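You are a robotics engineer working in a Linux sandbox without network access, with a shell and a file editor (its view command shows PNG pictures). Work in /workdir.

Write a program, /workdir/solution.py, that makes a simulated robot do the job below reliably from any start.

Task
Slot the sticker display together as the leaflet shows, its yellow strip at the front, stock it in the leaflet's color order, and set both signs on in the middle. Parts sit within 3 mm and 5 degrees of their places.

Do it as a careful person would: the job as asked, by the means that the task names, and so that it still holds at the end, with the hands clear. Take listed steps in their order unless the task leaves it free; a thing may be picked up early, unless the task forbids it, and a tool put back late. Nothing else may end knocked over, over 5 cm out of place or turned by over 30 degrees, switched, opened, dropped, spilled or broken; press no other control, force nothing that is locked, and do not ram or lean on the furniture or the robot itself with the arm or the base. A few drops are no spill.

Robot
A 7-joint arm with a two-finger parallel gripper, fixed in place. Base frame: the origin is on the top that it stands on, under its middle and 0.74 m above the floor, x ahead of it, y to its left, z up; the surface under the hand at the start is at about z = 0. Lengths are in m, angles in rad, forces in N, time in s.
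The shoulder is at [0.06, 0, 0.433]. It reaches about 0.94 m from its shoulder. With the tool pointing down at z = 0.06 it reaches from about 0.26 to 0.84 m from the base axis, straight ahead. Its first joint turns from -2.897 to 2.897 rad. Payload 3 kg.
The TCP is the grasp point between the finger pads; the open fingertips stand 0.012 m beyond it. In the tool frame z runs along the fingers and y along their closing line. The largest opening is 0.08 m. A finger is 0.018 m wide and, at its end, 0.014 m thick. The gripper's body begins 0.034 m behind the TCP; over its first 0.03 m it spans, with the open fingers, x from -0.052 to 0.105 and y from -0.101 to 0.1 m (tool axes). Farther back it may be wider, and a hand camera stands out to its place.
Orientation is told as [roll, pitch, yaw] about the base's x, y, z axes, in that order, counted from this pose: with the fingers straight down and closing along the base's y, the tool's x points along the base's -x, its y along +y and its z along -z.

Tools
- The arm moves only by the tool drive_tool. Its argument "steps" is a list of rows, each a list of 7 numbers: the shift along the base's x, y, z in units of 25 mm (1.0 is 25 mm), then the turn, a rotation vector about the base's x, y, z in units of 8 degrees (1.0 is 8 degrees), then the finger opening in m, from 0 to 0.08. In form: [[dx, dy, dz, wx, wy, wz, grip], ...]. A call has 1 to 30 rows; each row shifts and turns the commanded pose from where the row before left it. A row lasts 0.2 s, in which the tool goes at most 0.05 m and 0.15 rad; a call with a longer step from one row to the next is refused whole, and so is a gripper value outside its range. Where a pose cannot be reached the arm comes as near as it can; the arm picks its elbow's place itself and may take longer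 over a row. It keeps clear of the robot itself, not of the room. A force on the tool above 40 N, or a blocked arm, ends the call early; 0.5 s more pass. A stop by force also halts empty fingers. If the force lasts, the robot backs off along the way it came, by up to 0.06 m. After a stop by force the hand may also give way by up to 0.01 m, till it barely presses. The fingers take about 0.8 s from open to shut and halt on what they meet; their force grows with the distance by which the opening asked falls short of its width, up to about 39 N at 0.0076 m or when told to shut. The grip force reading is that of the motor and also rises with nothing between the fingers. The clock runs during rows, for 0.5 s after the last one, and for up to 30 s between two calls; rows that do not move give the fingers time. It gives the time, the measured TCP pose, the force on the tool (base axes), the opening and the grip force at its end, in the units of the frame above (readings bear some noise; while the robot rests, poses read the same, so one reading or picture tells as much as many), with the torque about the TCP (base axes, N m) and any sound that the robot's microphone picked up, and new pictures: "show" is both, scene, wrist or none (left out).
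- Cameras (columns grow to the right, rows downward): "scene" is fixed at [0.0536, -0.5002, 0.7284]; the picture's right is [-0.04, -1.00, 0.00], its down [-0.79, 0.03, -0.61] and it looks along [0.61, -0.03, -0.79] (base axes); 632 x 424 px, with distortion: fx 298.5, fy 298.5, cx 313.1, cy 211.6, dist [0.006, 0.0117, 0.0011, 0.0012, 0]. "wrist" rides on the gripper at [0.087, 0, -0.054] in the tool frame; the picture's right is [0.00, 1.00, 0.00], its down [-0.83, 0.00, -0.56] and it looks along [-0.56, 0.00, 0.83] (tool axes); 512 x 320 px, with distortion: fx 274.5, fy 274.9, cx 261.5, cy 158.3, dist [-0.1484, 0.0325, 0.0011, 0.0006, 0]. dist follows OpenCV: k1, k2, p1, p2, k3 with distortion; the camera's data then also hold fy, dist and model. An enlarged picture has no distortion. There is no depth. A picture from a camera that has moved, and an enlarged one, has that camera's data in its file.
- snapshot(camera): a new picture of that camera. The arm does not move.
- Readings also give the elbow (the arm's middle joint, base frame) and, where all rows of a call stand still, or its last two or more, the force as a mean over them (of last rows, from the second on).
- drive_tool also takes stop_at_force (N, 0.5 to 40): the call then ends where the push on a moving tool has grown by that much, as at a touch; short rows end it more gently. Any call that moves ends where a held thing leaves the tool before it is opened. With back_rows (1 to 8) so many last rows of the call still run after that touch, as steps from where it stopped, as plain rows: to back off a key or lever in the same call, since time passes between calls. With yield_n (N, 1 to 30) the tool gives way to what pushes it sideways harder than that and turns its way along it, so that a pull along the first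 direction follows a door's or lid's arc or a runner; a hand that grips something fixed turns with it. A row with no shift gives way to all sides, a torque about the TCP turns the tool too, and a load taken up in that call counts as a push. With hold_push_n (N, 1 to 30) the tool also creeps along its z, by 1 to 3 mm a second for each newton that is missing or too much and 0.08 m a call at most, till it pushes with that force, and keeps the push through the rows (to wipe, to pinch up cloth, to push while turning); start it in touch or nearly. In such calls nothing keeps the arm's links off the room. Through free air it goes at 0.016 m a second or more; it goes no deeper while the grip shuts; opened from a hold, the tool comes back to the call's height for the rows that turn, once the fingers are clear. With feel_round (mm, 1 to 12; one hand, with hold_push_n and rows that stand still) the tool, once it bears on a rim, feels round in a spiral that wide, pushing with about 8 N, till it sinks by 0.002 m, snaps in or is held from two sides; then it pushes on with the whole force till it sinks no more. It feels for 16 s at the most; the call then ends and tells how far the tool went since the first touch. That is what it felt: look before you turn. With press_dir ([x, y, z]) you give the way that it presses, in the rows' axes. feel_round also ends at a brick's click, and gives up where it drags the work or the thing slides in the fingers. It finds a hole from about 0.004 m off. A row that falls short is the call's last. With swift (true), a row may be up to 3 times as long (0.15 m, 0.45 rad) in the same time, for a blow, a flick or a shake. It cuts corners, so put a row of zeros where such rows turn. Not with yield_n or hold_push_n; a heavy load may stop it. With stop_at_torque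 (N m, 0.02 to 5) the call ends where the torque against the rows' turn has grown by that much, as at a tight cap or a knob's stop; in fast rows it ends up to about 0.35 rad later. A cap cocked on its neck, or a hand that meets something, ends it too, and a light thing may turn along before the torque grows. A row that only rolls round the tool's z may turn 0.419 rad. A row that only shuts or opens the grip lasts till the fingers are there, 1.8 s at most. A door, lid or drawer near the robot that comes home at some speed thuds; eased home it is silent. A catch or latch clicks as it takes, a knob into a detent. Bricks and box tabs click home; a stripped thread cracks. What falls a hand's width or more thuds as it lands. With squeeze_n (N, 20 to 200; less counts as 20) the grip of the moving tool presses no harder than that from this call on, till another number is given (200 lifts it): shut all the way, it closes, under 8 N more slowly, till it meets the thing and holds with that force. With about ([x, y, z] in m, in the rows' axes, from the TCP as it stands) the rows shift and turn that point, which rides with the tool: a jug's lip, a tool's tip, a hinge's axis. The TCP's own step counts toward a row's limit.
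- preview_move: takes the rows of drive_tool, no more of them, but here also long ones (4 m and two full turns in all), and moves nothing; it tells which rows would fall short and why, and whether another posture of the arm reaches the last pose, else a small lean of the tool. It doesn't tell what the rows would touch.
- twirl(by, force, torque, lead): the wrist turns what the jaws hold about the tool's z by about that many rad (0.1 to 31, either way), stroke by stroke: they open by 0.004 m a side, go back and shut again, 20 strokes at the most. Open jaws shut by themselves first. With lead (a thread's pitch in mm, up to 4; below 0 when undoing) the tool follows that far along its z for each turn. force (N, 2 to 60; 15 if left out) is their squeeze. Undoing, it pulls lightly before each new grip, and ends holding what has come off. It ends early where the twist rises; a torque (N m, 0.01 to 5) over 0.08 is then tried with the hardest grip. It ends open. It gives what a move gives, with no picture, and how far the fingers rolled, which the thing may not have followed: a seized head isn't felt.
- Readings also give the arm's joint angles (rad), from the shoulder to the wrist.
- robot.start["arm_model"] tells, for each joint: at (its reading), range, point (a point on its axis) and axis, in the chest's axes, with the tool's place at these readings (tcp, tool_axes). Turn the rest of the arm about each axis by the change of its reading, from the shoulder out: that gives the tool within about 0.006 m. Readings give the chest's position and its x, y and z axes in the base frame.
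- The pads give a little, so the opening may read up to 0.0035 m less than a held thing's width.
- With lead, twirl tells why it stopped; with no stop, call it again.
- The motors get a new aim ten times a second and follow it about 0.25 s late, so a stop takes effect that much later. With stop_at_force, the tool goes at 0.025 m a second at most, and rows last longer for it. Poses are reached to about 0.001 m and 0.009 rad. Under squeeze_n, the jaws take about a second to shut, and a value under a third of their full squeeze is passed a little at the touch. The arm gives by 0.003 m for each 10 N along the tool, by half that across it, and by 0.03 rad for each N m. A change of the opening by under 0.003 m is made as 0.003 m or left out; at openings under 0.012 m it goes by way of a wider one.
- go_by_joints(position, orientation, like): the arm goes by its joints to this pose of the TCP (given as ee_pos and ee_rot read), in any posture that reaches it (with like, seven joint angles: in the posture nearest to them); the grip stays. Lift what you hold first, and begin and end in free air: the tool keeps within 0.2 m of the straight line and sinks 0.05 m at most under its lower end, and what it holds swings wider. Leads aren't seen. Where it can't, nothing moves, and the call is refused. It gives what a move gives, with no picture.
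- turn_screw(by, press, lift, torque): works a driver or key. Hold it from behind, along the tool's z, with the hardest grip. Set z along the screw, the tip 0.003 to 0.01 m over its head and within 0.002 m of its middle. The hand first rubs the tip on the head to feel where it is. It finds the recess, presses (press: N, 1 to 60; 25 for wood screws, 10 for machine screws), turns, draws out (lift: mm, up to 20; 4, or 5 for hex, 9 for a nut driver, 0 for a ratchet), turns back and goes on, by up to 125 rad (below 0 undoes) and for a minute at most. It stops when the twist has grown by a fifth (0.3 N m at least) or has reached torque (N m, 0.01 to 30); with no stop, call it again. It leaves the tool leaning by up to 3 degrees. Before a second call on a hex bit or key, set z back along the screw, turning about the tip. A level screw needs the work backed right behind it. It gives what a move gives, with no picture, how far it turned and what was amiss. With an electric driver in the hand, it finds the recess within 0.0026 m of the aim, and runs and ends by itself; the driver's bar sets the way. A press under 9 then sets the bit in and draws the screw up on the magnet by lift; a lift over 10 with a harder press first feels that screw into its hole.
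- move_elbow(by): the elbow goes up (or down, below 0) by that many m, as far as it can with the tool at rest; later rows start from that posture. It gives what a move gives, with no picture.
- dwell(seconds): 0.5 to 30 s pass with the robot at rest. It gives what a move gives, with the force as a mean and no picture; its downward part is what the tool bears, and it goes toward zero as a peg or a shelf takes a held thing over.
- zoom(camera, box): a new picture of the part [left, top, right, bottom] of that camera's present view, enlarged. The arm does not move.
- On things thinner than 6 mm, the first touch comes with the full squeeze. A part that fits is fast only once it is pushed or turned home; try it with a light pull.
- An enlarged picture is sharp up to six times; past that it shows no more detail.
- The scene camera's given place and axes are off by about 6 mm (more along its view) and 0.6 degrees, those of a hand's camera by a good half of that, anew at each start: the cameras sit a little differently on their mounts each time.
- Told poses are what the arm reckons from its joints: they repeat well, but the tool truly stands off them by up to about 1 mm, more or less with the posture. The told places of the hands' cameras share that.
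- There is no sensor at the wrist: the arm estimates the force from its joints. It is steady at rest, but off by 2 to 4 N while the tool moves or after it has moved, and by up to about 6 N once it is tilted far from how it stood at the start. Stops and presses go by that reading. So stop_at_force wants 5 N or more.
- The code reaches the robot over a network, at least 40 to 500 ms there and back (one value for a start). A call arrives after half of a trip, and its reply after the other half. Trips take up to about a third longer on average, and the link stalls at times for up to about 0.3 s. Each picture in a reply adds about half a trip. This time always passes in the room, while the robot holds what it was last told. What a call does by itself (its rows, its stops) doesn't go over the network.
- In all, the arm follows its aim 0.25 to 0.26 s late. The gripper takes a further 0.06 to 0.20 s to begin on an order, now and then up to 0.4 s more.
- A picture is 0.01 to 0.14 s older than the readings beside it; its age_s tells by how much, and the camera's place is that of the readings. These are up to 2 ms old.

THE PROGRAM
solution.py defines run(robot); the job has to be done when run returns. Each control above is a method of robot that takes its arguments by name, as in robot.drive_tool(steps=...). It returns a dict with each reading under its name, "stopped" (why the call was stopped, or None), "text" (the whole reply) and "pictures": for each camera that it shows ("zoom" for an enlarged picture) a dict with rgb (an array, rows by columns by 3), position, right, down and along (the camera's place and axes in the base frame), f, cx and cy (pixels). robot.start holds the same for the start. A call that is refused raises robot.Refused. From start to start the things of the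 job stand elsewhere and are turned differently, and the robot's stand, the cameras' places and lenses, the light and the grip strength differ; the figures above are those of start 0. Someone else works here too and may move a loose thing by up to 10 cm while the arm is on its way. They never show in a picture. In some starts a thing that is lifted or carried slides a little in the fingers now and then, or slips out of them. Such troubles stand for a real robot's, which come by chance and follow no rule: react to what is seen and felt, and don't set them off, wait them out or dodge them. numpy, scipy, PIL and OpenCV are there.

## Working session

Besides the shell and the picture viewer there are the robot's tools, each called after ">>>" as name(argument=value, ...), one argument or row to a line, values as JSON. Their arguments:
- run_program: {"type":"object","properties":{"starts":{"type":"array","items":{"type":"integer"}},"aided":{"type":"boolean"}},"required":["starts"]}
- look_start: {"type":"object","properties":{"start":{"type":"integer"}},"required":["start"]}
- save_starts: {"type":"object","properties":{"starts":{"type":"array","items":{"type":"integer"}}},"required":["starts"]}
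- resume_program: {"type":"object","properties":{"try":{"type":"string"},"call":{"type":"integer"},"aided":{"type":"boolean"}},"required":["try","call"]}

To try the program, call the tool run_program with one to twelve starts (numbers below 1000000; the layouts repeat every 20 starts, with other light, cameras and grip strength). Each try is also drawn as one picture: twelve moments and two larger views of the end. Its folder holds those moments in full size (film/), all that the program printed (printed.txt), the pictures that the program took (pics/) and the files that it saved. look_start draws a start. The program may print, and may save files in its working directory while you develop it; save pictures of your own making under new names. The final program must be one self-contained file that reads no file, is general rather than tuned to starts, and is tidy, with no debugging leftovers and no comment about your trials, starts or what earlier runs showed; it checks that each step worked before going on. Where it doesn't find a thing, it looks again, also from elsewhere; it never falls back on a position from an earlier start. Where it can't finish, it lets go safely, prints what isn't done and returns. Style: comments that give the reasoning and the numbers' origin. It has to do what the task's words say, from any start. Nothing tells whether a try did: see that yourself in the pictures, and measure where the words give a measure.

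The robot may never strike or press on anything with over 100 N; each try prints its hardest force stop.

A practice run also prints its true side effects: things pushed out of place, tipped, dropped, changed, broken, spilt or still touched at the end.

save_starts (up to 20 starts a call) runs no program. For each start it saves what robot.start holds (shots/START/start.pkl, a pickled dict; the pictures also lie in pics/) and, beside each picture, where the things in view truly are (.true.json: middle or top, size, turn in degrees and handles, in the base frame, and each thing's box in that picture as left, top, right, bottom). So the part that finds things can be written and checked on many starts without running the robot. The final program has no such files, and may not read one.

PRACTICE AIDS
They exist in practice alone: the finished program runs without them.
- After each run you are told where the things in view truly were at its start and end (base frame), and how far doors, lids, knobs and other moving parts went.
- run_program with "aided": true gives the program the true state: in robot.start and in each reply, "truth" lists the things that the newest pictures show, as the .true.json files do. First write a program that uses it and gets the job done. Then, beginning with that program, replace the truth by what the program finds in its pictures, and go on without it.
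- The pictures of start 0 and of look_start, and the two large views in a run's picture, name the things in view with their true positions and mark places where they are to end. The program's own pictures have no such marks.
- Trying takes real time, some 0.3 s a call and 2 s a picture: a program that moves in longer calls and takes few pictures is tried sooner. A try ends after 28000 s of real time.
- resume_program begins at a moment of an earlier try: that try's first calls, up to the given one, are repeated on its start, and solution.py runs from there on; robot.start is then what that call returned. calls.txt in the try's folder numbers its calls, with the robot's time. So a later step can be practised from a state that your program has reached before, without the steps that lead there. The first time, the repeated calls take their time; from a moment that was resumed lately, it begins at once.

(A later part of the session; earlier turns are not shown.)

```bash
cd /workdir && cat src/40_arm.py src/45_parts.py
```

```text
# ----------------------------------------------------------------------------
# The arm
# ----------------------------------------------------------------------------

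DOWN = np.diag([-1.0, 1.0, -1.0])     # the tool's axes where ee_rot reads zero
ROW_SHIFT, ROW_TURN = 0.025, 8 * DEG  # the units of a row of drive_tool
TIP = 0.012                           # the fingertips stand this far beyond the TCP
OPEN = 0.08


class Trouble(Exception):
    """A step did not work; the message says what was seen or felt."""


def hand_blocks(gap):
    """The hand as blocks (low and high corner, tool frame), measured in side views of it."""
    inner = gap / 2 / MM
    finger = [((-9, inner, -6), (9, inner + 14.5, 12)),         # pad and tip
              ((-10, inner + 6, -11), (10, inner + 18.5, -6)),  # the slant above it
              ((-10, inner + 8, -16), (10, inner + 22.5, -11)),
              ((-11, inner + 8, -34), (11, inner + 26.5, -16))]
    blocks = finger + [((x0, -y1, z0), (x1, -y0, z1)) for (x0, y0, z0), (x1, y1, z1) in finger]
    blocks += [((-24, -102, -60), (24, 102, -34)),              # body
               ((-33, -104, -130), (33, 104, -60)),
               ((-53, -45, -93), (-26, 45, -55)),               # housing behind it
               ((69, -14, -91), (106, 14, -54)),                # camera
               ((30, -7, -106), (80, 7, -70)),                  # its stalk
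               ((-60, -60, -280), (60, 60, -105))]              # wrist
    return np.array(blocks, float) * MM


@functools.cache
def fingers_shape(gap):
    """The fingers (gap in mm) and the body as the hand camera sees them: they hide things, and the
    rim of each black pad is a landmark on the tool."""
    shape = Shape("white", 1000.0)
    for low, high in hand_blocks(gap * MM)[:9] / MM:
        shape.solid(corners_of(low - [1, 0.4, 0], high + [0, 0.4, 0]))
    shape.edge_step = 0.2
    for out in (EY, -EY):
        corner = 9 * EX + (gap / 2 + 9.4) * out + 9.4 * EZ
        shape.edge(corner - EZ, corner - 14 * EZ, EX, EX, bright=out)
        shape.edge(corner - out, corner - 9 * out, EX, EX, bright=EZ)
    return shape


def tilt_and_yaw(T):
    """Splits a tool pose into a lean from the vertical (rotation vector) and a turn about it."""
    axis = np.cross(-EZ, T[:3, 2])
    lean = unit(axis) * lean_of(T)
    upright = Rotation.from_rotvec(-lean).as_matrix() @ T[:3, :3] @ DOWN
    return lean, heading(upright[:, 0])


def lean_of(T):
    return np.arccos(np.clip(-T[2, 2], -1, 1))


def tool_pose(position, lean=(0, 0, 0), yaw=0.0):
    return frame(position, Rotation.from_rotvec(lean).as_matrix() @ turn(EZ, yaw)[:3, :3] @ DOWN)


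class Kinematics:
    """The chain that robot.start describes. It only sorts out poses that the arm can't take."""

    def __init__(self, start):
        model, chest = start["arm_model"], np.array(start["chest position"])
        self.at = np.array(model["at"])
        self.low, self.high = np.array(model["range"]).T
        self.middle = (self.low + self.high) / 2
        self.points = np.array(model["point"]) + chest
        self.axes = unit(model["axis"])
        self.tool = frame(model["tcp"] + chest, Rotation.from_matrix(np.transpose(model["tool_axes"])).as_matrix())
        self.shoulder = self.points[1]
        wrist = apply(inverse(self.tool), self.points[5])
        self.wrist_back, self.wrist_aside = -wrist[2], np.linalg.norm(wrist[:2])
        folded = self.at + (np.arange(7) == 3) * (self.high[3] - 0.1 - self.at[3])
        self.nearest = np.linalg.norm(self.forward(folded[None])[1][0, 5] - self.shoulder)

    def forward(self, joints):
        """Tool poses, and each joint's point and axis, for rows of joint angles."""
        R, t = np.tile(np.eye(3), (len(joints), 1, 1)), np.zeros((len(joints), 3))
        points, axes = [], []
        for i, (point, axis) in enumerate(zip(self.points, self.axes)):
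            points.append(R @ point + t)
            axes.append(R @ axis)
            R = R @ Rotation.from_rotvec(np.outer(joints[:, i] - self.at[i], axis)).as_matrix()
            t = points[-1] - R @ point
        tools = np.tile(np.eye(4), (len(joints), 1, 1))
        tools[:, :3, :3], tools[:, :3, 3] = R @ self.tool[:3, :3], R @ self.tool[:3, 3] + t
        return tools, np.stack(points, 1), np.stack(axes, 1)

    def wrist_turn(self, T):
        """The last joint's angle for this pose, roughly; it has no wrap inside its range."""
        angle = heading(T[:3, 3] - self.shoulder) - tilt_and_yaw(T)[1]
        return self.middle[6] + (angle - self.middle[6] + np.pi) % (2 * np.pi) - np.pi

    def solve(self, poses, spare=0.06):
        """Joint angles with the elbow up, and whether each pose is reached, spare rad off the stops."""
        poses = np.array(poses)
        joints = np.array([[heading(T[:3, 3] - self.shoulder), 0.5, 0, 1.9, 0, 0.7, self.wrist_turn(T)]
                           for T in poses])
        low, high = self.low + spare, self.high - spare
        low[3] = 0.5    # the arm is straight at 0.47: beyond that the elbow would snap through
        for k in range(40):
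            tools, points, axes = self.forward(joints)
            spin = Rotation.from_matrix(poses[:, :3, :3] @ tools[:, :3, :3].transpose(0, 2, 1)).as_rotvec()
            error = np.c_[poses[:, :3, 3] - tools[:, :3, 3], 0.2 * spin]
            reached = np.linalg.norm(error, axis=1) < 0.001
            if reached.all():
                break
            J = np.concatenate([np.cross(axes, tools[:, None, :3, 3] - points), 0.2 * axes], 2)
            ease = np.where((joints <= low) | (joints >= high), 0.2, 1.0) * [1, 1, 0.3, 1, 0.6, 1, 1]
            J = J * ease[:, :, None]
            damped = J.transpose(0, 2, 1) @ J + (2e-3 if k < 8 else 5e-5) * np.eye(6)
            step = ease * (J @ np.linalg.solve(damped, error[:, :, None]))[:, :, 0]
            step *= np.minimum(1, 0.4 / np.maximum(abs(step).max(1, keepdims=True), 1e-9))
            joints = np.clip(joints + step, low, high)
        return joints, reached

    def eased(self, T):
        """Near its own base the arm can't fold enough for an upright hand: this leans it outward as far as needed."""
        out = unit((T[:3, 3] - self.shoulder) * [1, 1, 0])
        for lean in np.arange(0, 45, 1.5) * DEG:
            axes = turn(np.cross(EZ, out), lean)[:3, :3] @ T[:3, :3]
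            wrist = T[:3, 3] - self.wrist_back * axes[:, 2] - self.wrist_aside * unit(out - (out @ axes[:, 2]) * axes[:, 2])
            if np.linalg.norm(wrist - self.shoulder) > self.nearest:
                break
        return frame(T[:3, 3], axes)

    def swing(self, A, B, step=0.03):
        """Poses on the way from A to B, turning the way that keeps the last joint in its range."""
        ends = [np.r_[T[:3, 3], tilt_and_yaw(T)[0], self.wrist_turn(T)] for T in (A, B)]
        change = ends[1] - ends[0]
        count = 1 + int(max(np.linalg.norm(change[:3]), 0.25 * np.linalg.norm(change[3:])) / step)
        return [tool_pose(e[:3], e[3:6], heading(e[:3] - self.shoulder) - e[6])
                for e in np.linspace(*ends, count + 1)[1:]]


class Arm:
    """Moves in the base frame, on top of drive_tool's relative rows."""

    def __init__(self, robot):
        self.robot = robot
        self.chain = Kinematics(robot.start)
        self.grip = OPEN
        self.offset = np.zeros(3)     # from the readings to where the pictures put the hand
        self.read(robot.start)

    def read(self, reading):
        self.reading = reading
        self.told = frame(reading["ee_pos"], Rotation.from_euler("xyz", reading["ee_rot"]).as_matrix() @ DOWN)
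        self.pose = shift(*self.offset) @ self.told

    @property
    def gap(self):
        return self.reading["finger_gap"]

    @property
    def force(self):
        return np.array(self.reading.get("mean force", self.reading["contact_force"]))

    def rows(self, path, pace, spin):
        """Even rows along a path of poses. A corner gets a row's end; a gentle bend needn't."""
        rows, last = [], self.pose
        for T, following in itertools.zip_longest(path, path[1:]):
            move = T[:3, 3] - last[:3, 3]
            rotation = Rotation.from_matrix(T[:3, :3] @ last[:3, :3].T).as_rotvec()
            need = max(np.linalg.norm(move) / pace, np.linalg.norm(rotation) / spin)
            if following is not None and (need < 0.02 or need < 0.5 and unit(move) @ unit(following[:3, 3] - T[:3, 3]) > 0.95):
                continue
            count = 1 + int(need)
            rows += [[*(move / count / ROW_SHIFT), *(rotation / count / ROW_TURN), self.grip]] * count
            last = T
        return [[float(x) for x in row] for row in rows]

    def follow(self, path, pace=0.045, spin=0.14, **options):
        """Goes through these poses at so many m and rad a row. Returns why it stopped, or None."""
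        rows = self.rows(path, pace, spin)
        for first in range(0, len(rows), 30):
            self.read(self.robot.drive_tool(steps=rows[first:first + 30], **options))
            if self.reading["stopped"]:
                return self.reading["stopped"]
        return None

    def rest(self, rows=1, **options):
        self.read(self.robot.drive_tool(steps=[[0.0] * 6 + [self.grip]] * rows, **options))

    def set_grip(self, opening, **options):
        self.grip = float(np.clip(opening, 0, OPEN))
        self.rest(**options)
# ----------------------------------------------------------------------------
# The parts: where each goes, how it may be gripped, and the way in
# ----------------------------------------------------------------------------

class Grasp(collections.namedtuple("Grasp", "tool width cost roll", defaults=[0.0])):
    """The tool's pose in the part's frame, once the fingers are shut. With a roll (rad, about the tool's x)
    the hand comes down leaning to one side, and the pads tip the part over by that much as they close."""

    def over(self, pose):
        return pose @ self.tool @ turn(EX, self.roll)

    @property
    def gap(self):
        """Wide enough to clear the part. Under 12 mm the fingers would swing wider on their way."""
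        return max(self.width + 0.006, 0.0122)

    @property
    def entry_gap(self):
        return self.gap + 2.5 * TIP * abs(np.tan(self.roll))


def grasps_at(spot, closing, width, angles=(0,), ahead=0, cost=0.0, inward=-EZ):
    """Grasps from above (or along inward), swung by these angles (degrees) about the closing line, with
    the camera on either side. The TCP lies at the spot (mm), or so far from it toward the camera."""
    grasps = []
    for angle, y in itertools.product(angles, (closing, -closing)):
        z = apply(turn(closing, angle * DEG), inward)
        x = np.cross(y, z)
        grasps.append(Grasp(frame((spot + ahead * x) * MM, np.transpose([x, y, z])), width * MM, cost))
    return grasps


def box_grasps():
    """Across each pair of faces and from all round, so that a box that lies can be fetched and stood up.
    With the TCP 4.5 mm under its top, the fingertips just clear the rail behind a pocket. Over its broad
    face the TCP stays 1.5 mm outside, or leaning fingertips would reach the table."""
    grasps, half = [], np.array([23, 8.5, 32])
    for closing, outward, inset in itertools.product(np.eye(3), itertools.product((-1, 0, 1), repeat=3), (4.5, 1)):
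        outward = np.array(outward)
        spot = 32 * EZ + outward * (half - [inset, -1.5, inset])
        if outward.any() and not outward @ closing and (inset > 1 or not outward[1]) and (outward[1] or not closing[2]):
            # Whatever leaves less of the pads on the box costs.
            cost = 0.5 * (inset == 1) + 0.1 * (abs(outward).sum() > 1) + 0.8 * abs(outward[1]) + 0.3 * closing[2]
            grasps += grasps_at(spot, closing, 2 * half @ closing, range(-45, 46, 15), cost=cost, inward=-unit(outward))
    return grasps


def stance(shape, turned):
    """The shape so turned, with its middle above the origin and its underside at zero."""
    corners = apply(turned, shape.corners)
    return shift(*-corners.mean(0)[:2], -corners[:, 2].min()) @ turned


class Part(Thing):
    """A piece of the kit.

    place: where it ends, in the display's frame (mm). way: the points (mm from that place) through which
    it comes down, keeping off what is beside it for as long as it can. tight: the directions in which it
    has little play there. turns: the ways round that it may sit (degrees). holder: what it first stands in.
    """

    def __init__(self, name, shape, grasps, place=None, way=(), tight=(EY, EX), turns=(0, 180), holder=None):
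        super().__init__(name, shape)
        self.grasps, self.tight, self.turns, self.holder = grasps, tight, turns, holder
        self.place, self.way = place, way
        self.stances = [stance(shape, turned) for turned in
                        (np.eye(4), turn(EX, np.pi / 2), turn(EY, np.pi / 2), turn(EX, np.pi))]
        self.carrier = None     # the rail that a sign sits on
        self.flip = None        # turns it on its head, if only its print tells that
        self.in_doubt = False   # whether that print has yet to be seen
        self.placed = False
        self.last_seen = None   # where it was when it was lost from sight


def along_top(shape, height, width, offsets, angles=(0,), ahead=0):
    """Grasps across a part's top edge, the fingertips as deep as with the upright TCP at this height."""
    grasps = []
    for x, angle in itertools.product(offsets, angles):
        dip = 12 * np.cos(angle * DEG) + 9 * abs(np.sin(angle * DEG)) - 12
        grasps += grasps_at(x * EX + (height + dip) * EZ, EY, width, [angle], ahead, abs(x) / 50)
    return [grasp for grasp in grasps
            if distance_to_blocks(apply(inverse(grasp.tool), shape.skin), hand_blocks(grasp.width)[8:]) > 0.003]


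def frame_parts():
    """The steps, sides, rails and back panel, in the leaflet's order."""
    parts = []
    for tier, name in enumerate(("low step", "high step")):
        height, way = RISE * (tier + 1), [(0, 3 * tier, RISE + 4), (0, 3 * tier, PEG_HEIGHT + 4), (0, 0, PEG_HEIGHT + 3)]
        shape = step_shape(height)
        grasps = along_top(shape, height - 3, 23.7, (0, -15, 15, -30, 30, -45, 45), range(-40, 41, 10))
        # Between the robot's slab and the leaflet, a step may leave the hand no room unless that leans aside.
        grasps += [grasp._replace(roll=roll * DEG, cost=grasp.cost + 1 + abs(roll) / 10) for roll in (-20, -12, 12, 20)
                   for grasp in along_top(shape, height - 3, 23.7, (0, -20, 20, -40, 40), range(-30, 31, 15))]
        parts.append(Part(name, shape, grasps, (0, PEG_Y[tier], 0), way))
    # Gripped in the tall half, as low as the hand's body allows over the top.
    shape, grasps = side_shape(), grasps_at(22 * EX + 76 * EZ, EY, 6)
    for name, side in (("left side", -1), ("right side", 1)):
        way = [(3 * side, 0, SLOT_DEPTH + 2 * RISE + 4), (3 * side, 0, SLOT_DEPTH + 4), (0, 0, SLOT_DEPTH + 3)]
        parts.append(Part(name, shape, grasps, (side * SIDE_X, 0, -SLOT_DEPTH), way, (EX, 2.5 * EY), (90,), holder_shape(70)))
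    # The fingertips stay over a rail's holder (10 mm high). Off the middle, the camera sees its near end.
    for tier, name in enumerate(("front rail", "middle rail", "rear rail", "back panel")):
        height, grip = (46, 42) if tier == 3 else (22, 24)
        shape = rail_shape(height)
        grasps = along_top(shape, grip, 5, (0, -20, 20, -40, 40), range(-30, 31, 10), ahead=12)
        parts.append(Part(name, shape, grasps, (0, RAIL_Y[tier], min(tier, 2) * RISE), [(0, 0, height + 4)],
                          holder=holder_shape(118)))
    return parts


def signs():
    # The small sign is gripped by its ends: across it, the hand's body would meet the back panel.
    swings = range(-40, 41, 20)
    grasps = (grasps_at(31 * EZ, EX, 36, swings) + grasps_at(35 * EZ, EX, 36, swings, cost=0.3)
              + grasps_at(35 * EZ, EY, 3, swings, cost=0.3))
    small = Part("small sign", sign_shape("red", 10, 36, 31, (22.5, 10, 10)), grasps, (0, RAIL_Y[0], 22 - 10), [(0, 0, 13)], (EY,))
    shape = sign_shape("amber", 16, 130, 81, (53, 94, 30))
    header = Part("header sign", shape, along_top(shape, 76, 3, (0, -20, 20), range(-30, 31, 10)),
                  (0, RAIL_Y[3], 94 - 16), [(0, 2, 38), (0, 2, 20), (0, 0, 19)], (EY,))
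    return small, header


def boxes():
    grasps = box_grasps()
    stock = {colour: Part(colour + " box", box_shape(colour), grasps) for colour in BOX_COLOURS}
    for box in stock.values():
        box.flip = shift(z=box.shape.size[2]) @ turn(EY, np.pi)
    return stock


def assign(box, row, column):
    """Gives a box its place. Rows count from the front and columns from the left; a row is stocked from the right."""
    # A sign's foot reaches 1.6 mm into the middle of the front pocket and of the back one, so those rows
    # stand off it. The outer boxes leave the middle one a little more room.
    box.place = ((column - 1) * (BOX_PITCH + 0.4), (RAIL_Y[row] + RAIL_Y[row + 1]) / 2 + 0.6 * (1 - row), row * RISE)
    # It passes its neighbour's top at 64 mm, the side and the rail behind it at 46, the rail before it at 22.
    x, y = -2.5 * (column > 0), -1.5 + 0.6 * (row == 2)
    box.way = [(-2.5, y, 68), (-2.5, y, 52), (x, y, 49), (x, y, 30), (x, 0, 28), (x, 0, 4), (0, 0, 3)]
    return box
```

```bash
cd /workdir && cat src/50_bench.py
```

```text
# ----------------------------------------------------------------------------
# The bench: what is known to be where, and moving and looking without touching it
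# ----------------------------------------------------------------------------

WHOLE = (0, 0, 512, 320)          # the hand camera's whole picture,
PAST_FINGERS = (64, 0, 448, 240)  # and the part that the fingers leave free
# A find's merit is its colours' agreement plus the share of its edges found, so 2 at best.
SURE, GOOD, LIKELY, POOR = 1.3, 1.1, 0.9, 0.65
# The median colours of the mat, the base and the leaflet, in the palette's terms.
USUAL = {"mat": (63, 80, 103), "wood": (170, 134, 90), "white": (147, 147, 140)}


def within(centre, radius, floor):
    """That floor, cut down to a disc."""
    return lambda points: np.where(np.linalg.norm((points - centre)[..., :2], axis=-1) < radius, floor(points), np.nan)


class BareMat:
    """A map of where the mat has been seen bare. The signs' stands are known by this alone."""
    CELL = 0.005

    def __init__(self, mat):
        self.mat = mat
        self.corner = mat.shape.corners[0, :2] + self.CELL / 2
        self.votes = np.zeros(np.round(mat.shape.size[:2] / self.CELL).astype(int))

    def points(self, cells):
        return apply(self.mat.pose, np.c_[self.corner + self.CELL * cells, np.zeros(len(cells))])

    def cells(self, points):
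        cells = np.round((apply(inverse(self.mat.pose), points)[..., :2] - self.corner) / self.CELL).astype(int)
        return tuple(np.moveaxis(np.clip(cells, 0, np.array(self.votes.shape) - 1), -1, 0))

    def add(self, view, things):
        cells = np.argwhere(np.isfinite(self.votes))
        pixels = view.project(self.points(cells))
        shown = view.shows(pixels, 2)
        x, y = pixels[shown].astype(int).T
        hidden = np.any([np.isfinite(view.shadow(thing)[y // 2, x // 2]) for thing in things + [view.hand]], axis=0)
        self.votes[tuple(cells[shown].T)] += (2 * view.likeness("mat")[y, x] - 1) * ~hidden

    def free_poses(self, shape, resting, things, appeal):
        """For every 30 degrees, three poses in this stance on bare mat: by their room and the appeal of their spots."""
        free = self.votes > 0
        free[[0, -1]] = free[:, [0, -1]] = False
        for thing in things:
            free[self.cells(apply(thing.pose, thing.shape.skin))] = False
        distance = distance_transform_edt(free) * self.CELL
        spots = self.points(2 * np.argwhere(free[::2, ::2]))
        body = np.r_[shape.corners, shape.corners[0] + shape.size * scatter(30, 3)]
        poses = []
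        for yaw in range(0, 360, 30):
            turned = turn(EZ, yaw * DEG) @ resting
            room = distance[self.cells(spots[:, None] + apply(turned, body))].min(1)
            merit = np.where(room > 0.009, np.minimum(room, 0.04) + appeal(spots), -np.inf)
            for _ in range(3):
                if np.isfinite(merit.max(initial=-np.inf)):
                    spot = spots[merit.argmax()]
                    poses.append(frame(spot) @ turned)
                    merit[np.linalg.norm(spots - spot, axis=1) < 0.08] = -np.inf
        return poses


class Bench:
    def __init__(self, robot):
        self.robot, self.arm = robot, Arm(robot)
        self.camera = Camera()
        self.mount = inverse(self.arm.pose) @ View(robot.start["pictures"]["wrist"], self.camera).told
        self.sightings = []       # pairs of the tool's and the camera's told poses
        self.base, self.leaflet = Thing("base", base_shape()), Thing("leaflet", leaflet_shape())
        self.mat, self.table = Thing("mat", mat_shape()), Thing("table", table_shape())
        self.pedestal = Thing("pedestal", pedestal_shape(), np.eye(4))
        self.parts, self.holders = [], []
        self.bare = BareMat(self.mat)
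        self.held, self.held_gap, self.taken_from = None, 0.0, None
        self.grasp = None         # the tool's pose in the held part's frame
        self.ceiling = 0.305      # the hand travels above all that may stand unseen: at first, a leaning A3 sheet

    def things(self, *but):
        return [t for t in [self.pedestal, self.base, self.leaflet] + self.holders + self.parts
                if t.pose is not None and t not in but]

    def backdrop(self, *but):
        return self.things(*but) + [self.table] * (self.table.pose is not None)

    @property
    def level(self):
        """The mat's top."""
        return self.base.pose[2, 3] - BASE_HEIGHT * MM

    @property
    def facing(self):
        """The heading of the display's x, in degrees; a look from its front goes 90 more."""
        return heading(self.base.pose[:3, 0]) / DEG

    def on_mat(self, points, margin=0.0):
        return (abs(apply(inverse(self.mat.pose), points)[..., :2]) < self.mat.shape.size[:2] / 2 + margin).all(-1)

    # ---- clearances

    def underside(self, tool, gap):
        """The lowest points of the hand's blocks."""
        corners = apply(tool, [corners_of(*block) for block in hand_blocks(gap)])
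        return corners[np.arange(len(corners)), corners[..., 2].argmin(1)]

    def clearance(self, tool, gap, things, load=None):
        """How far the hand is from these things and from the table.
        A load is a shape and its pose; it is checked, too."""
        lowest = self.underside(tool, gap)
        floor = 0.0 if self.mat.pose is None else self.level - MAT_HEIGHT * MM * ~self.on_mat(lowest, 0.01)
        room = (lowest[:, 2] - floor).min()
        bodies = [(tool, hand_blocks(gap))] + ([(load[1], load[0].corners[None, [0, -1]])] if load else [])
        for thing, (pose, blocks) in itertools.product(things, bodies):
            relative = inverse(pose) @ thing.pose
            near = distance_to_blocks(apply(relative, [thing.shape.middle]), blocks)
            if near - np.linalg.norm(thing.shape.size) / 2 < min(room, 0.03):
                room = min(room, distance_to_blocks(apply(relative, thing.shape.skin), blocks))
        return room

    def load_at(self, tool):
        return self.held and (self.held.shape, tool @ inverse(self.grasp))

    def aloft(self, tool, extra=0.0):
        """This pose, raised if need be till the hand and its load are above the ceiling."""
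        for _ in range(2):
            points = [self.underside(tool, OPEN)] + ([apply(self.load_at(tool)[1], self.held.shape.corners)] if self.held else [])
            tool = self.arm.chain.eased(shift(z=max(0, self.ceiling + extra - np.concatenate(points)[:, 2].min())) @ tool)
        return tool

    def column(self, tool, height):
        """Poses on the way straight up from this one."""
        return [self.arm.chain.eased(shift(z=z) @ tool) for z in np.linspace(0, height, 2 + int(height / 0.02))[1:]]

    # ---- moving

    def route(self, goal):
        """A path through free air: up, across and down, as low as there is room for. None if there is none."""
        arm, things = self.arm, self.things(self.held)
        gap = max(arm.gap, arm.grip)
        for extra, detour in itertools.product((0, 0.04, 0.09, 0.2), (False, True)):
            up, over = self.aloft(arm.pose, extra), self.aloft(goal, extra)
            across = arm.chain.swing(up, over, 0.02)
            if detour:      # by way of an easy pose: upright, at middle reach
                middle = across[len(across) // 2]
                via = tool_pose(0.55 * unit(middle[:3, 3] * [1, 1, 0]) + middle[2, 3] * EZ, yaw=tilt_and_yaw(middle)[1])
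                across = arm.chain.swing(up, via, 0.02) + arm.chain.swing(via, over, 0.02)
            across = [self.aloft(T) for T in across]
            if (all(self.clearance(T, gap, things, self.load_at(T)) > 0.015 for T in across if apart(T, goal)[0] > 0.03)
                    and arm.chain.solve([up] + across + [goal], 0.03)[1].all()):
                rise, fall = (self.column(end, top[2, 3] - end[2, 3]) for end, top in ((arm.pose, up), (goal, over)))
                return rise + across + fall[::-1] + [goal]
        return None

    def move(self, path, **options):
        """Follows a path that should be free."""
        stopped = self.arm.follow(path, **options)
        self.check_hold()
        distance, angle = apart(self.arm.pose, path[-1])
        if distance > 0.004 or angle > 0.04:
            raise Trouble(f"the arm fell {distance / MM:.0f} mm and {angle / DEG:.0f} degrees short ({stopped})")

    def travel(self, goal):
        path = self.route(goal)
        if path is None:
            raise Trouble("there is no free way to where the hand should go")
        self.move(path)

    def check_hold(self):
        if self.held:
            self.held.pose = self.arm.pose @ inverse(self.grasp)
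            if self.arm.gap < 0.5 * self.held_gap:
                self.lose(self.held)
                raise Trouble("it slipped out of the fingers")

    def lose(self, part):
        part.last_seen, part.pose, part.placed = part.middle * [1, 1, 0] + 0.03 * EZ, None, False
        if part is self.held:
            self.held = None

    # ---- looking

    def snap(self, box=WHOLE):
        picture = self.robot.zoom(camera="wrist", box=list(box))["pictures"]["zoom"]
        view = View(picture, self.camera, Thing("hand", fingers_shape(round(self.arm.gap / MM * 2) / 2)))
        self.sightings.append((self.arm.told, view.told))
        # The hand settles by up to 0.5 mm after a move's last reading; the camera's place is newer.
        view.hand.pose = self.arm.pose = view.told @ inverse(self.mount)
        self.check_hold()
        return view

    def look_at(self, point, azimuth, elevation, distance, box=PAST_FINGERS):
        """A view of a point, from as near the given direction (degrees) as the arm can manage; or None."""
        # The box's middle lies this far off the optical axis (row 158, 275 px a radian).
        dip = ((box[1] + box[3]) / 2 - 158) / 275
        options = sorted(itertools.product(range(-150, 181, 30), (elevation, 56, 75, 88), (0, 0.08)),
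                         key=lambda o: abs(o[0]) + 2 * abs(o[1] - elevation) + 300 * o[2])
        tools = []
        for swerve, steep, farther in options:
            eye = frame(point) @ turn(EZ, (azimuth + swerve + 90) * DEG) @ turn(EX, (90 + steep) * DEG)
            tools.append(eye @ shift(z=-distance - farther) @ turn(EX, dip) @ inverse(self.mount))
        for tool, reached in zip(tools, self.arm.chain.solve(tools, 0.15)[1]):
            path = reached and np.allclose(tool, self.aloft(tool)) and self.route(tool)
            if path:
                self.arm.follow(path)
                return self.snap(box)
        return None

    def find_base(self):
        """Looks where the scene camera sees the mat, then all over the arm's reach."""
        scene = View(self.robot.zoom(camera="scene", box=[0, 0, 632, 424])["pictures"]["zoom"], Camera())
        blue = scene.on_level(np.argwhere(scene.bluest())[:, ::-1], 0.0)
        blue = blue[(abs(np.linalg.norm(blue, axis=1) - 0.6) < 0.35) & (blue[:, 0] > 0.15)]
        spots = [np.median(blue, axis=0)] if len(blue) > 200 else []
        spots += [apply(turn(EZ, angle * DEG), 0.55 * EX) for angle in (0, -30, 30, -60, 60)]
        for spot in spots:
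            view = self.look_at(spot, heading(spot) / DEG, 75, 0.5, WHOLE)
            if view and view.bluest().mean() > 0.05:
                self.camera.gain = np.median(view.rgb[view.bluest()], axis=0) / USUAL["mat"]
                # The table and the floor are wooden, too, so the search keeps to the mat.
                sides = ConvexHull(view.on_level(np.argwhere(view.bluest())[:, ::-1], 0.0)[:, :2]).equations
                merit, pose = search(self.base, [view], [], [stance(self.base.shape, np.eye(4))], lambda points: np.where(
                    (points[..., :2] @ sides[:, :2].T + sides[:, 2] < 0).all(-1), 0.008, np.nan), 0.008)
                if merit > SURE:
                    self.base.pose = frame(pose[:3, 3]) @ turn(EZ, heading(pose[:3, 0]))
                    return view
        raise Trouble("the base was not found")

    def balance(self, views):
        """The three large things serve as a colour chart, but for channels that the camera cuts off."""
        chart = (self.mat, self.base, self.leaflet)
        shown = np.array([np.median(np.concatenate([
            view.rgb[::2, ::2][np.isfinite(view.shadow(thing)) & (view.likeness(thing.shape.colour)[::2, ::2] > 0.5)]
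            for view in views]), axis=0) for thing in chart])
        self.camera.gain = np.average(shown / [USUAL[thing.shape.colour] for thing in chart], 0, shown < 245)

    def calibrate(self, views):
        """The base stands still, so views of it from several sides tell how the camera sits on the hand."""
        # The camera's told place is the tool's plus the mount, which turns with the hand, plus up to 1 mm that doesn't.
        tools, eyes = np.transpose(self.sightings, (1, 0, 2, 3))
        system = np.r_[np.c_[np.concatenate(tools[:, :3, :3]), np.tile(np.eye(3), (len(tools), 1))], 0.3 * np.eye(6)[3:]]
        mount, self.arm.offset = np.linalg.lstsq(system, np.r_[(eyes - tools)[:, :3, 3].ravel(), 0, 0, 0], None)[0].reshape(2, 3)
        self.mount = frame(mount, Rotation.from_matrix((inverse(tools) @ eyes)[:, :3, :3]).mean().as_matrix())
        for view in views:
            view.hand.pose = view.told @ inverse(self.mount)
        loose = [0.004] * 3 + [0.007] * 3       # twice what the robot's maker gives
        spread = [0.01, 0.01, 0.01, 0, 0, 0.03]
        fit([self.base], views, self.things(self.base), self.base.pose, spread, (12, 9, 6, 4, 3), loose)
        share, _ = fit([self.base], views, self.things(self.base), self.base.pose, spread, (14, 9, 5, 3, 2, 2), loose, True)
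        if share < 0.6:
            raise Trouble("the views of the base do not agree")

    def around(self, x, y, z=0.0):
        return apply(self.base.pose, (x, y, z))

    def sweep(self, turned=0):
        """Views that take in the mat and a margin round it: from the front, and toward both ends."""
        views = []
        for x, azimuth, elevation in ((-0.2, 60, 78), (-0.12, 90, 65), (0.16, 90, 72), (0.27, 0, 62), (0.3, 130, 80)):
            views.append(self.look_at(self.around(x, 0.03), self.facing + azimuth + turned, elevation, 0.44))
        return [view for view in views if view]

    def survey(self):
        views = [self.find_base()] + self.sweep()
        self.calibrate(views)
        for azimuth in (90, 0, 180, 270):
            views += filter(None, [self.look_at(self.around(0, 0.1), self.facing + azimuth, 56, 0.5, WHOLE)])
            for thing, leaning, lean, slack in ((self.mat, 0, 0, 0.003), (self.leaflet, -30, 0.05, 0.007)):
                if thing.pose is None:
                    merit, pose = search(thing, views, self.things(), [stance(thing.shape, turn(EX, leaning * DEG))],
                                         within(self.base.middle, 0.6, lambda points: self.level - slack / 2), slack, lean)
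                    thing.pose = pose if merit > LIKELY else None
            if self.mat.pose is not None and self.leaflet.pose is not None:
                break
        else:
            raise Trouble("the mat or the leaflet was not found")
        self.mat.pose = self.table.pose = frame([*self.mat.pose[:2, 3], self.level]) @ turn(EZ, heading(self.mat.pose[:3, 0]))
        self.balance(views)
        self.ceiling = 0.135      # the tallest part stands 0.111 m high
        close = [self.look_at(self.base.middle, self.facing + azimuth, elevation, 0.28, WHOLE)
                 for azimuth, elevation in ((90, 50), (0, 80), (-90, 70))]
        views += filter(None, close)
        self.calibrate(views)
        return views

    def read_leaflet(self):
        """The colours in the leaflet's view from above: rows from the front, columns from the left."""
        cells = np.array([[PLAN_MIDDLE + PLAN_SCALE * np.array([(column - 1) * BOX_PITCH + dx, 0, (row - 1) * 24.5 + dz])
                           for dx in (-12, -4, 4, 12) for dz in (-2, 2)] for row in range(3) for column in range(3)]) * MM
        azimuth = heading(self.leaflet.pose[:3, 1]) / DEG
        votes = np.zeros((9, 9))
        for swerve, elevation in ((0, 65), (-40, 75), (40, 56), (0, 85)):
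            view = self.look_at(apply(self.leaflet.pose, PLAN_MIDDLE * MM), azimuth + swerve, elevation, 0.33, (160, 60, 352, 180))
            if view:
                sheet = Thing("leaflet", self.leaflet.shape, self.leaflet.pose)
                fit([sheet], [view], self.things(self.leaflet), sheet.pose, [0.003] * 3 + [0.005] * 3, (8, 5, 3, 2))
                points = apply(sheet.pose, cells.reshape(-1, 3))
                pixels = view.project(points)
                seen = view.shows(pixels, 1)
                for thing in self.things(self.leaflet):
                    seen &= np.isinf(thing.hit(view.pose[:3, 3], view.rays(pixels)))
                x, y = np.round(pixels * seen[:, None]).astype(int).T
                votes += np.transpose([(view.likeness(c)[y, x] * seen).reshape(9, -1).mean(1) for c in BOX_COLOURS])
                cell, colour = linear_sum_assignment(-votes)
                # One cell may be hidden: it takes the colour that is left.
                if (votes[cell, colour] > 0.4).sum() >= 8:
                    return np.array(BOX_COLOURS)[colour].reshape(3, 3)
        raise Trouble("the leaflet's colour order could not be read")

    def floor(self, points):
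        """The height of what a loose part rests on here: the table, the mat or the base."""
        on_base = (abs(apply(inverse(self.base.pose), points)[..., :2]) < self.base.shape.size[:2] / 2).all(-1)
        height = self.level + MM * (BASE_HEIGHT * on_base - MAT_HEIGHT * ~self.on_mat(points))
        return np.where(self.on_mat(points, 0.2), height, np.nan)

    def tell_ends(self, part, views):
        """Turns a box's pose end for end if its white ring says so. Half the ring's area counts as proof."""
        if part.flip is not None:
            poses, others = np.array([part.pose, part.pose @ part.flip]), self.backdrop(part)
            votes = sum(Evidence(view, part.shape, others).weigh(poses, 600)[0] for view in views)
            if np.ptp(votes) > 270 * MM ** 2:
                part.pose, part.in_doubt = poses[votes.argmax()], False

    def seek(self, part, views, least=LIKELY, stances=None):
        """Searches these views for a loose part, and keeps its pose if the find has that much merit."""
        floor = self.floor if part.last_seen is None else within(part.last_seen, 0.25, self.floor)
        others = self.backdrop(part)
        merit, pose = search(part, views, others, stances or part.stances, floor)
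        if merit > least:
            part.pose, part.last_seen, part.in_doubt = pose, None, part.flip is not None
            if not part.carrier:    # a sign's stand raises it; all else rests on the floor, which pins its depth
                part.pose = shift(z=floor(part.middle) - apply(pose, part.shape.corners)[:, 2].min()) @ pose
                fit([part], views, others, frame(part.middle), [0.004, 0.004, 0, 0, 0, 0.03], (5, 3, 2, 2))
            self.tell_ends(part, views)
        return merit > least

    def find_parts(self, views):
        """Sure finds come first, and the larger of two look-alikes before the smaller, lest one take the other's place."""
        parts = sorted(self.parts, key=lambda part: -len(part.shape.specks) * part.shape.speck_area)
        for turned in (0, 60):
            views = views if not turned else self.sweep(turned)
            for sure, part in itertools.product((True, False), parts):
                if part.pose is None:
                    self.seek(part, views, *((SURE, part.stances[:1]) if sure else ()))
            for view in views:
                self.bare.add(view, self.things())
            if all(part.pose is not None for part in parts):
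                break
        self.holders = [Thing("holder", part.holder, frame([*part.pose[:2, 3], self.level]) @ turn(EZ, heading(part.pose[:3, 0])))
                        for part in parts if part.holder and part.pose is not None and part.pose[2, 2] > 0.9]
```

```bash
cd /workdir && cat src/60_job.py
```

```text
# ----------------------------------------------------------------------------
# The job
# ----------------------------------------------------------------------------

SQUEEZE = 20        # N, the least that the gripper offers: the boxes are thin card
TOUCH = 6           # N; the force reading wanders by up to 4 while the arm moves
MOST_LEAN = 50 * DEG
PICK_ROOM = 0.0015  # the least clearance of the hand among loose things,
PUT_ROOM = 0.0005   # and at the display, where the part in the fingers guides it
SEATED = 0.004      # half the shortest way in (a slot's 8 mm): a part that touches lower than this is home
TIME_ALLOWED = 1800 # s, three times what the job takes

Plan = collections.namedtuple("Plan", "price grasp opening goal")


class Job(Bench):
    def __init__(self, robot):
        super().__init__(robot)
        self.structure, self.stock, (small, header) = frame_parts(), boxes(), signs()
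        small.carrier, header.carrier = self.structure[4], self.structure[7]
        self.sequence = self.structure + [small, *self.stock.values(), header]
        self.parts = list(self.sequence)

    # ---- keeping track

    def refit(self, part, view):
        """Brings a resting part's pose up to date, if the view bears that out. Returns the merit."""
        before = part.pose
        merit = refine(part, [view], self.backdrop(part), inverse(part.pose) @ frame(part.middle),
                       [0.002, 0.002, 0.0005, 0.004, 0.004, 0.03], [0.008, 0.008, 0.001, 0.01, 0.01, 0.12])
        part.pose = part.pose if merit > GOOD else before
        return merit

    def track(self, part, view, exactly=True):
        """Checks a resting part against a view. Returns whether it is there, or None if the view can't tell."""
        if not view.shows(view.project(apply(part.pose, part.shape.corners))).any():
            return None
        match, seen = agreement(part, [view], self.backdrop(part))
        if seen < 0.4:
            return None
        if match > 0.4 and not exactly or self.refit(part, view) > GOOD:
            return True
        return None if match > 0 else False

    def strayed(self, part, view):
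        """Whether the view shows a patch of the part's colour that nothing accounts for, near its old place."""
        patch = Evidence(view, part.shape, self.backdrop()).votes[0] > 0.5
        pixels = np.argwhere(cv2.erode(patch.astype(np.uint8), np.ones((5, 5), np.uint8))[::2, ::2])[:, ::-1] * 2
        return np.isfinite(within(part.middle, 0.13, self.floor)(view.on_level(pixels, self.level + 0.02))).sum() > 100

    def notice(self, view):
        """Checks the loose parts against a view: someone may have moved one, out of sight or into it."""
        for part in self.parts:
            if part.pose is None or part.placed or part is self.held:
                continue
            distance = np.linalg.norm((part.middle - self.arm.pose[:3, 3])[:2])
            there = self.track(part, view, distance < 0.13)
            if there is False:
                self.lose(part)
            elif there is None and distance < 0.25 and self.strayed(part, view):
                self.seek(part, [view], SURE, part.stances[:1])
        for part in self.parts:
            if part.pose is None:
                self.seek(part, [view], SURE)
        self.bare.add(view, self.things())

    def find(self, part):
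        """Looks round where the part was last seen, then all over the mat."""
        views = []
        for azimuth in (0, 120, 240) if part.last_seen is not None else ():
            views += filter(None, [self.look_at(part.last_seen, heading(part.last_seen) / DEG + azimuth, 75, 0.38)])
            if self.seek(part, views, SURE if azimuth < 240 else LIKELY):
                return
        part.last_seen = None
        for turned in (0, 60):
            if self.seek(part, self.sweep(turned)):
                return
        raise Trouble(f"the {part.name} was not found")

    def face(self, box):
        """Looks at a box's print, from either side if need be, to tell which end is its top."""
        for side in (1, -1):
            view = box.in_doubt and self.look_at(box.middle, heading(side * box.pose[:3, 1]) / DEG, 56, 0.26)
            if view:
                self.refit(box, view)
                self.tell_ends(box, [view])
        box.in_doubt = False

    def sight_display(self, view):
        """Refits the base together with what is on it, as the arm's reckoning differs from pose to pose.
        Returns False if it had to be searched for."""
        group = [self.base] + [part for part in self.parts if part.placed]
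        seats = [inverse(self.base.pose) @ thing.pose for thing in group]

        def fits(view):
            spread = [0.0015, 0.0015, 0.0005, 0.0005, 0.0005, 0.005]
            return fit(group, [view], self.backdrop(*group), self.base.pose, spread, (5, 3, 2, 2))[0] > 0.5

        if fits(view):
            return True
        for azimuth in (90, 30, 150):
            view = self.look_at(self.base.middle, self.facing + azimuth, 70, 0.4)
            if view and fits(view):
                return False
            merit, pose = search(self.base, [view] if view else [], self.backdrop(*group), [stance(self.base.shape, np.eye(4))],
                                 within(self.base.middle, 0.25, lambda points: self.level))
            if merit > LIKELY:
                for thing, seat in zip(group, seats):
                    thing.pose = frame([*pose[:2, 3], self.base.pose[2, 3]]) @ turn(EZ, heading(pose[:3, 0])) @ seat
                if fits(view):
                    return False
        raise Trouble("the display is not where it was")

    def sight_held(self, view):
        """Finds how the part sits in the fingers: it can slide and swivel between the pads, but little else."""
        part = self.held
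        merit = refine(part, [view], self.backdrop(part), self.grasp,
                       [0.001, 0.0002, 0.0005, 0.003, 0.008, 0.003], [0.005, 0.0002, 0.005, 0.003, 0.08, 0.003],
                       [shift(z=-drop * MM) @ part.pose for drop in (5, 10, 15)]
                       + [self.arm.pose @ turn(EY, swivel * DEG) @ inverse(self.grasp) for swivel in (-5, 5)])
        self.grasp = inverse(part.pose) @ self.arm.pose
        return merit

    def inspect(self, part, views):
        """Whether the views bear out that the part is in its place; the task allows 3 mm and 5 degrees."""
        before = part.pose
        if refine(part, views, self.backdrop(part), frame(part.shape.middle),
                  [0.001, 0.0007, 0.0005, 0.005, 0.005, 0.01], [0.005, 0.002, 0.005, 0.05, 0.05, 0.03]) < GOOD:
            part.pose = before
            return False
        self.tell_ends(part, views)
        distance, angle = self.misplacement(part)
        return distance < 0.0024 and angle < 4 * DEG

    def confirm(self, part):
        """Checks a part that has just been let go. A view from above may mislead, so a doubt gets more views."""
        place, views = self.nearest_place(part), []
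        seat = inverse(self.base.pose) @ shift(z=place[2, 3] - part.pose[2, 3]) @ part.pose
        for azimuth in (None, 50, 130):
            view = self.snap() if azimuth is None else self.look_at(part.middle, self.facing + azimuth, 56, 0.26)
            if view and self.sight_display(view):
                views.append(view)
                part.pose = self.base.pose @ seat
                if self.inspect(part, views):
                    return True
        if not views or agreement(part, views, self.backdrop(part))[0] < 0.3:
            self.lose(part)
        return False

    def places(self, part):
        """The poses in which the part is in its place."""
        place = self.base.pose @ shift(*np.array(part.place) * MM)
        if part.carrier:    # a rail has some play in its notches
            place = place @ shift(y=apply(inverse(place), apply(part.carrier.pose, part.carrier.shape.size[2] * EZ))[1])
        return [place @ turn(EZ, angle * DEG) for angle in part.turns]

    def nearest_place(self, part):
        return min(self.places(part), key=lambda place: apart(place, part.pose)[1])

    def misplacement(self, part):
        middle = frame(part.shape.middle)
        return apart(self.nearest_place(part) @ middle, part.pose @ middle)

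    # ---- choosing a grasp

    def room(self, tool, gap, things):
        """The hand's clearance at this pose and on its way straight down to it."""
        room = self.clearance(tool, gap, things)
        for above in self.column(tool, 0.1) if room >= PUT_ROOM else ():
            room = min(room, self.clearance(above, gap, things))
        return room

    def reaches(self, tools):
        """The first 15 mm up must go without a change of lean: the part is still in its holder."""
        chain = self.arm.chain
        poses = [T for tool in tools for T in (tool, shift(z=0.015) @ tool, chain.eased(shift(z=0.12) @ tool))]
        return chain.solve(poses)[1].reshape(-1, 3).all(1) if tools else []

    def best_plan(self, part, pose, goals, things, suits=lambda goal: True):
        """The cheapest grasp that serves both with the part at this pose and at one of the goals; or None.
        Leaning, tight room and a long turn of the wrist all cost."""
        chain = self.arm.chain
        grasps = [Grasp(self.grasp, self.held_gap + 0.001, 0)] if part is self.held else part.grasps
        grasps = [grasp for grasp in grasps if lean_of(grasp.over(pose)) < MOST_LEAN]
        grasps = list(itertools.compress(grasps, self.reaches([grasp.over(pose) for grasp in grasps])))

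        def price_of(tool, turned_from):
            wrist = chain.wrist_turn(tool)
            return lean_of(tool) + 0.05 * abs(wrist - chain.wrist_turn(turned_from)) + 0.02 * (wrist - chain.middle[6]) ** 2

        @functools.cache
        def pick_room(i):
            return self.room(grasps[i].over(pose), grasps[i].entry_gap, things)

        pairs = [(grasp.cost + price + price_of(goal @ grasp.tool, pose @ grasp.tool), i, j)
                 for i, grasp in enumerate(grasps) for price in [price_of(grasp.over(pose), self.arm.pose)]
                 for j, goal in enumerate(goals) if lean_of(goal @ grasp.tool) < MOST_LEAN]
        best, suited = None, {}
        for price, i, j in sorted(pairs):
            if best and price >= best.price:
                break
            grasp, tool = grasps[i], goals[j] @ grasps[i].tool
            if pick_room(i) < PICK_ROOM or suited.get(j) is False:
                continue
            put_room = self.room(tool, grasp.gap, things)
            price += max(0, 1 - pick_room(i) / 0.008) + max(0, 0.5 - put_room / 0.008)
            if put_room >= PUT_ROOM and (not best or price < best.price) and self.reaches([tool])[0]:
                suited[j] = suited.get(j) or bool(suits(goals[j]))
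                # Room to spare goes into a wider opening.
                opening = min(OPEN, grasp.entry_gap + np.clip(pick_room(i) - 0.002, 0, 0.012))
                best = Plan(price, grasp, opening, goals[j]) if suited[j] else best
        return best

    def parking_plan(self, part, things, avoid=None):
        """A way to set the part down on the mat: upright if that can be done, or else lying.
        The spot must take it away from what it is to avoid, or a step nearer to its place."""
        def appeal(spots):      # easy reach, room for the hand's length beside the display, and out of the way
            cost = np.maximum(0, abs(np.linalg.norm(spots, axis=1) - 0.56) - 0.1)
            for thing, weight in ((self.base, 1), (avoid, 2.5)):
                cost += weight * np.maximum(0, 0.21 - np.linalg.norm(spots - thing.middle, axis=1)) if thing else 0
            return -0.2 * cost

        def leads_on(goal):
            if avoid:
                return np.linalg.norm((goal - avoid.pose)[:2, 3]) > 0.09
            return part is self.held or next(trials, 0) and self.best_plan(part, goal, onward, things)

        on_side = stance(part.shape, frame(axes=part.pose[:3, :3])) if abs(part.pose[2, 2]) < 0.9 else part.stances[2]
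        upright, lying = (self.bare.free_poses(part.shape, resting, self.things(part), appeal)
                          for resting in (part.stances[0], on_side))
        for goals, onward in ((upright, self.places(part)), (lying if part.pose[2, 2] < 0.9 else [], upright)):
            trials = itertools.repeat(1, 3000 // len(part.grasps))      # looking ahead takes 3 ms a grasp
            plan = goals and self.best_plan(part, part.pose, goals, things, leads_on)
            if plan:
                return plan
        return None

    def plan(self, part, avoid=None):
        """Returns what to move next and how, so as to get the part to its place (or only away from what it is
        to avoid), and whether that is its last move. It may need a new grip, or a neighbour moved first."""
        everything = self.things(part)
        fixed = [thing for thing in everything if thing not in self.parts or thing.placed or thing is avoid]
        for things in (everything, fixed):
            direct = None if avoid else self.best_plan(part, part.pose, self.places(part), things)
            plan = direct or self.parking_plan(part, things, avoid)
            if plan and things is everything:
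                return part, plan, direct is not None
            if plan:
                rooms = {thing: min(self.room(plan.grasp.over(part.pose), plan.grasp.entry_gap, [thing]),
                                    self.room(plan.goal @ plan.grasp.tool, plan.grasp.gap, [thing]))
                         for thing in everything if thing not in fixed}
                for neighbour in sorted(rooms, key=rooms.get):
                    way_out = rooms[neighbour] < PICK_ROOM and self.parking_plan(neighbour, self.things(neighbour), part)
                    if way_out:
                        return neighbour, way_out, False
        raise Trouble(f"there is no way to grip the {part.name}")

    # ---- taking and putting

    def approach(self, wanted):
        """Looks from above the grasp till the plan stands. Returns it."""
        for attempt in range(7):
            for part in self.parts:
                # What has gone from sight may now stand in the hand's way.
                if part.pose is None and (part is wanted or part.last_seen is not None):
                    self.find(part)
            self.face(wanted)
            part, plan, last = self.plan(wanted)
            over = self.aloft(plan.grasp.over(part.pose))
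            distance, angle = apart(self.arm.pose, over)
            self.arm.grip = plan.opening
            if attempt and distance < 0.03 and angle < 0.3:
                return part, plan, last
            self.travel(over)
            self.notice(self.snap())
        raise Trouble(f"the {wanted.name} does not keep still")

    def take(self, part, plan):
        """Comes down till the fingertips are just over the part, looks once more, grips it and lifts it."""
        arm, near = self.arm, shift(z=0.02) @ plan.grasp.over(part.pose)
        self.move(self.column(near, arm.pose[2, 3] - near[2, 3])[::-1] + [near], pace=0.03)
        merit = self.refit(part, self.snap())
        tool = plan.grasp.over(part.pose)
        distance, angle = apart(near, shift(z=0.02) @ tool)
        if merit < POOR:
            self.lose(part)
        if merit < POOR or distance > 0.004 or angle > 4 * DEG:
            raise Trouble("it is not where it was seen")
        self.move([shift(z=0.015) @ tool, tool], pace=0.005, stop_at_force=2 * TOUCH)
        arm.set_grip(0.0, squeeze_n=SQUEEZE)
        if not max(plan.grasp.width - 0.0045, 0.0006) < arm.gap < plan.grasp.width + 0.002:
            raise Trouble(f"the fingers closed to {arm.gap / MM:.0f} mm")
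        # The pads centre the part and square it; the rest of the hand's error stays in the grasp.
        self.grasp = plan.grasp.tool @ twist(untwist(inverse(tool) @ arm.pose) * [1, 0, 1, 0, 1, 0])
        self.held, self.held_gap, self.taken_from = part, arm.gap, part.pose
        self.move(self.column(arm.pose, 0.02), pace=0.008)
        # What stands by itself is better put back than carried with half the pads off it.
        if not (part.holder or part.carrier):
            self.sight_held(self.snap())
            if apart(self.grasp, plan.grasp.tool)[0] > 0.007:
                self.set_down(self.taken_from, plan.grasp.gap)
                raise Trouble("it slid in the fingers")

    def hover(self, pose):
        """Holds the part at this pose, and looks at it and at what is below."""
        arm, over = self.arm, pose @ self.grasp
        if np.linalg.norm((arm.pose - over)[:2, 3]) < 0.01 and apart(arm.pose, over)[1] < 0.2:
            self.move([shift(z=max(0, over[2, 3] - arm.pose[2, 3])) @ arm.pose, over], pace=0.01)
        else:
            self.travel(over)
        view = self.snap()
        if self.sight_held(view) < POOR:
            raise Trouble("it is not seen in the fingers")
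        return view

    def lower(self, goal, way, beyond=0.003):
        """Brings the held part down through the way's points till it touches. Returns how far it is above the goal."""
        tool = goal @ self.grasp
        self.arm.follow([shift(*point) @ tool for point in [*way, -beyond * EZ]], pace=0.005, stop_at_force=TOUCH)
        self.check_hold()
        return self.arm.pose[2, 3] - tool[2, 3]

    def insert(self, part, goal):
        """The tightest fits leave 0.4 mm a side, and the arm's aim has steps of 1 mm. So a part that lands
        on a rim is lifted off it and tried a little to one side; after a round of that, it is looked at anew."""
        seat = inverse(self.base.pose) @ goal
        for _ in range(3):
            view = self.hover(self.base.pose @ shift(*np.array(part.way[0]) * MM + 0.012 * EZ) @ seat)
            if not self.sight_display(view):
                continue
            goal, axes = self.nearest_place(part), self.base.pose[:3, :3]
            height = self.lower(goal, np.array(part.way) * MM @ axes.T)
            for size, direction, sign in [(0, EZ, 0), *itertools.product((0.6, 1.2), part.tight, (1, -1))]:
                if height < SEATED:
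                    break
                here, aside = self.arm.pose[:3, 3] - (goal @ self.grasp)[:3, 3], size * sign * MM * axes @ direction
                height = self.lower(shift(*aside) @ goal, [here - aside + 0.002 * EZ, (height + 0.002) * EZ])
            if height < SEATED:
                return
        raise Trouble(f"the {part.name} does not go in")

    def set_down(self, goal, gap):
        """Lowers the held part to a pose on the floor. It settles there, however it sat in the fingers."""
        part = self.held
        self.lower(goal, [], 0.015)
        self.let_go(gap)
        part.pose = goal

    def let_go(self, gap):
        self.held = None
        self.arm.set_grip(gap)
        self.move(self.column(self.arm.pose, 0.06), pace=0.015)

    def advance(self, wanted):
        """One carry toward getting this part into its place."""
        part, plan, last = self.approach(wanted)
        self.take(part, plan)
        if last:
            self.insert(part, plan.goal)
            self.let_go(plan.grasp.gap)
            part.placed = self.confirm(part)
        else:
            self.notice(self.hover(shift(z=0.06) @ plan.goal))
            self.set_down(plan.goal, plan.grasp.gap)

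    def recover(self):
        """After a step that failed: leaves the hand empty and in free air."""
        arm = self.arm
        if not self.held:
            arm.set_grip(max(arm.grip, arm.gap + 0.008, 0.0122))
        arm.follow(self.column(arm.pose, self.aloft(arm.pose)[2, 3] - arm.pose[2, 3]), pace=0.015)
        self.check_hold()
        if self.held:
            plan = self.parking_plan(self.held, self.things(self.held))
            goal = plan.goal if plan else self.taken_from
            self.travel(shift(z=0.03) @ goal @ self.grasp)
            self.set_down(goal, max(self.held_gap + 0.01, 0.0122))

    def see_to(self, part):
        """Tries till the part is in its place, or five tries have gone wrong."""
        reason, setbacks = "it does not sit right", 0
        for _ in range(10):
            if part.placed or setbacks == 5:
                break
            if self.arm.reading["time_s"] > TIME_ALLOWED:
                reason = "the time is up"
                break
            try:
                if self.held:
                    self.recover()
                self.advance(part)
            except Trouble as trouble:
                reason, setbacks = str(trouble), setbacks + 1
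                with contextlib.suppress(Trouble):
                    self.recover()
        if not part.placed:
            print(f"The {part.name} is given up for now: {reason}.")

    def review(self):
        """Looks the whole display over from two sides. A part in doubt gets views of its own."""
        views = [self.look_at(self.around(0, 0, 0.05), self.facing + azimuth, 56, 0.3) for azimuth in (55, 125)]
        views = [view for view in views if view and self.sight_display(view)]
        for part in self.parts:
            if part.placed and views and agreement(part, views, self.backdrop(part))[1] > 0.4:
                part.placed = self.inspect(part, views) or self.confirm(part)

    def prepare(self):
        """Finds everything, and lists the parts in the order of the leaflet's steps."""
        views = self.survey()
        self.find_parts(views)
        order = self.read_leaflet()
        self.sequence[9:-1] = [assign(self.stock[order[row, column]], row, column) for row in range(3) for column in (2, 1, 0)]

    def assemble(self):
        for part in self.sequence:
            self.see_to(part)
            if part in self.structure and not part.placed:      # all that follows rests on it
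                return
        self.review()
        for part in self.sequence[len(self.structure):]:        # the frame itself is pinned by now
            self.see_to(part)

    def withdraw(self):
        with contextlib.suppress(Trouble):
            self.recover()
            self.travel(self.aloft(self.arm.pose, 0.1))


def run(robot):
    job = Job(robot)
    try:
        job.prepare()
        job.assemble()
    except Trouble as trouble:
        print(f"Stopped: {trouble}.")
    job.withdraw()
    left = [part.name for part in job.sequence if not part.placed]
    print("Not in place: " + ", ".join(left) + "." if left else "The display is built, stocked and signed.")
```

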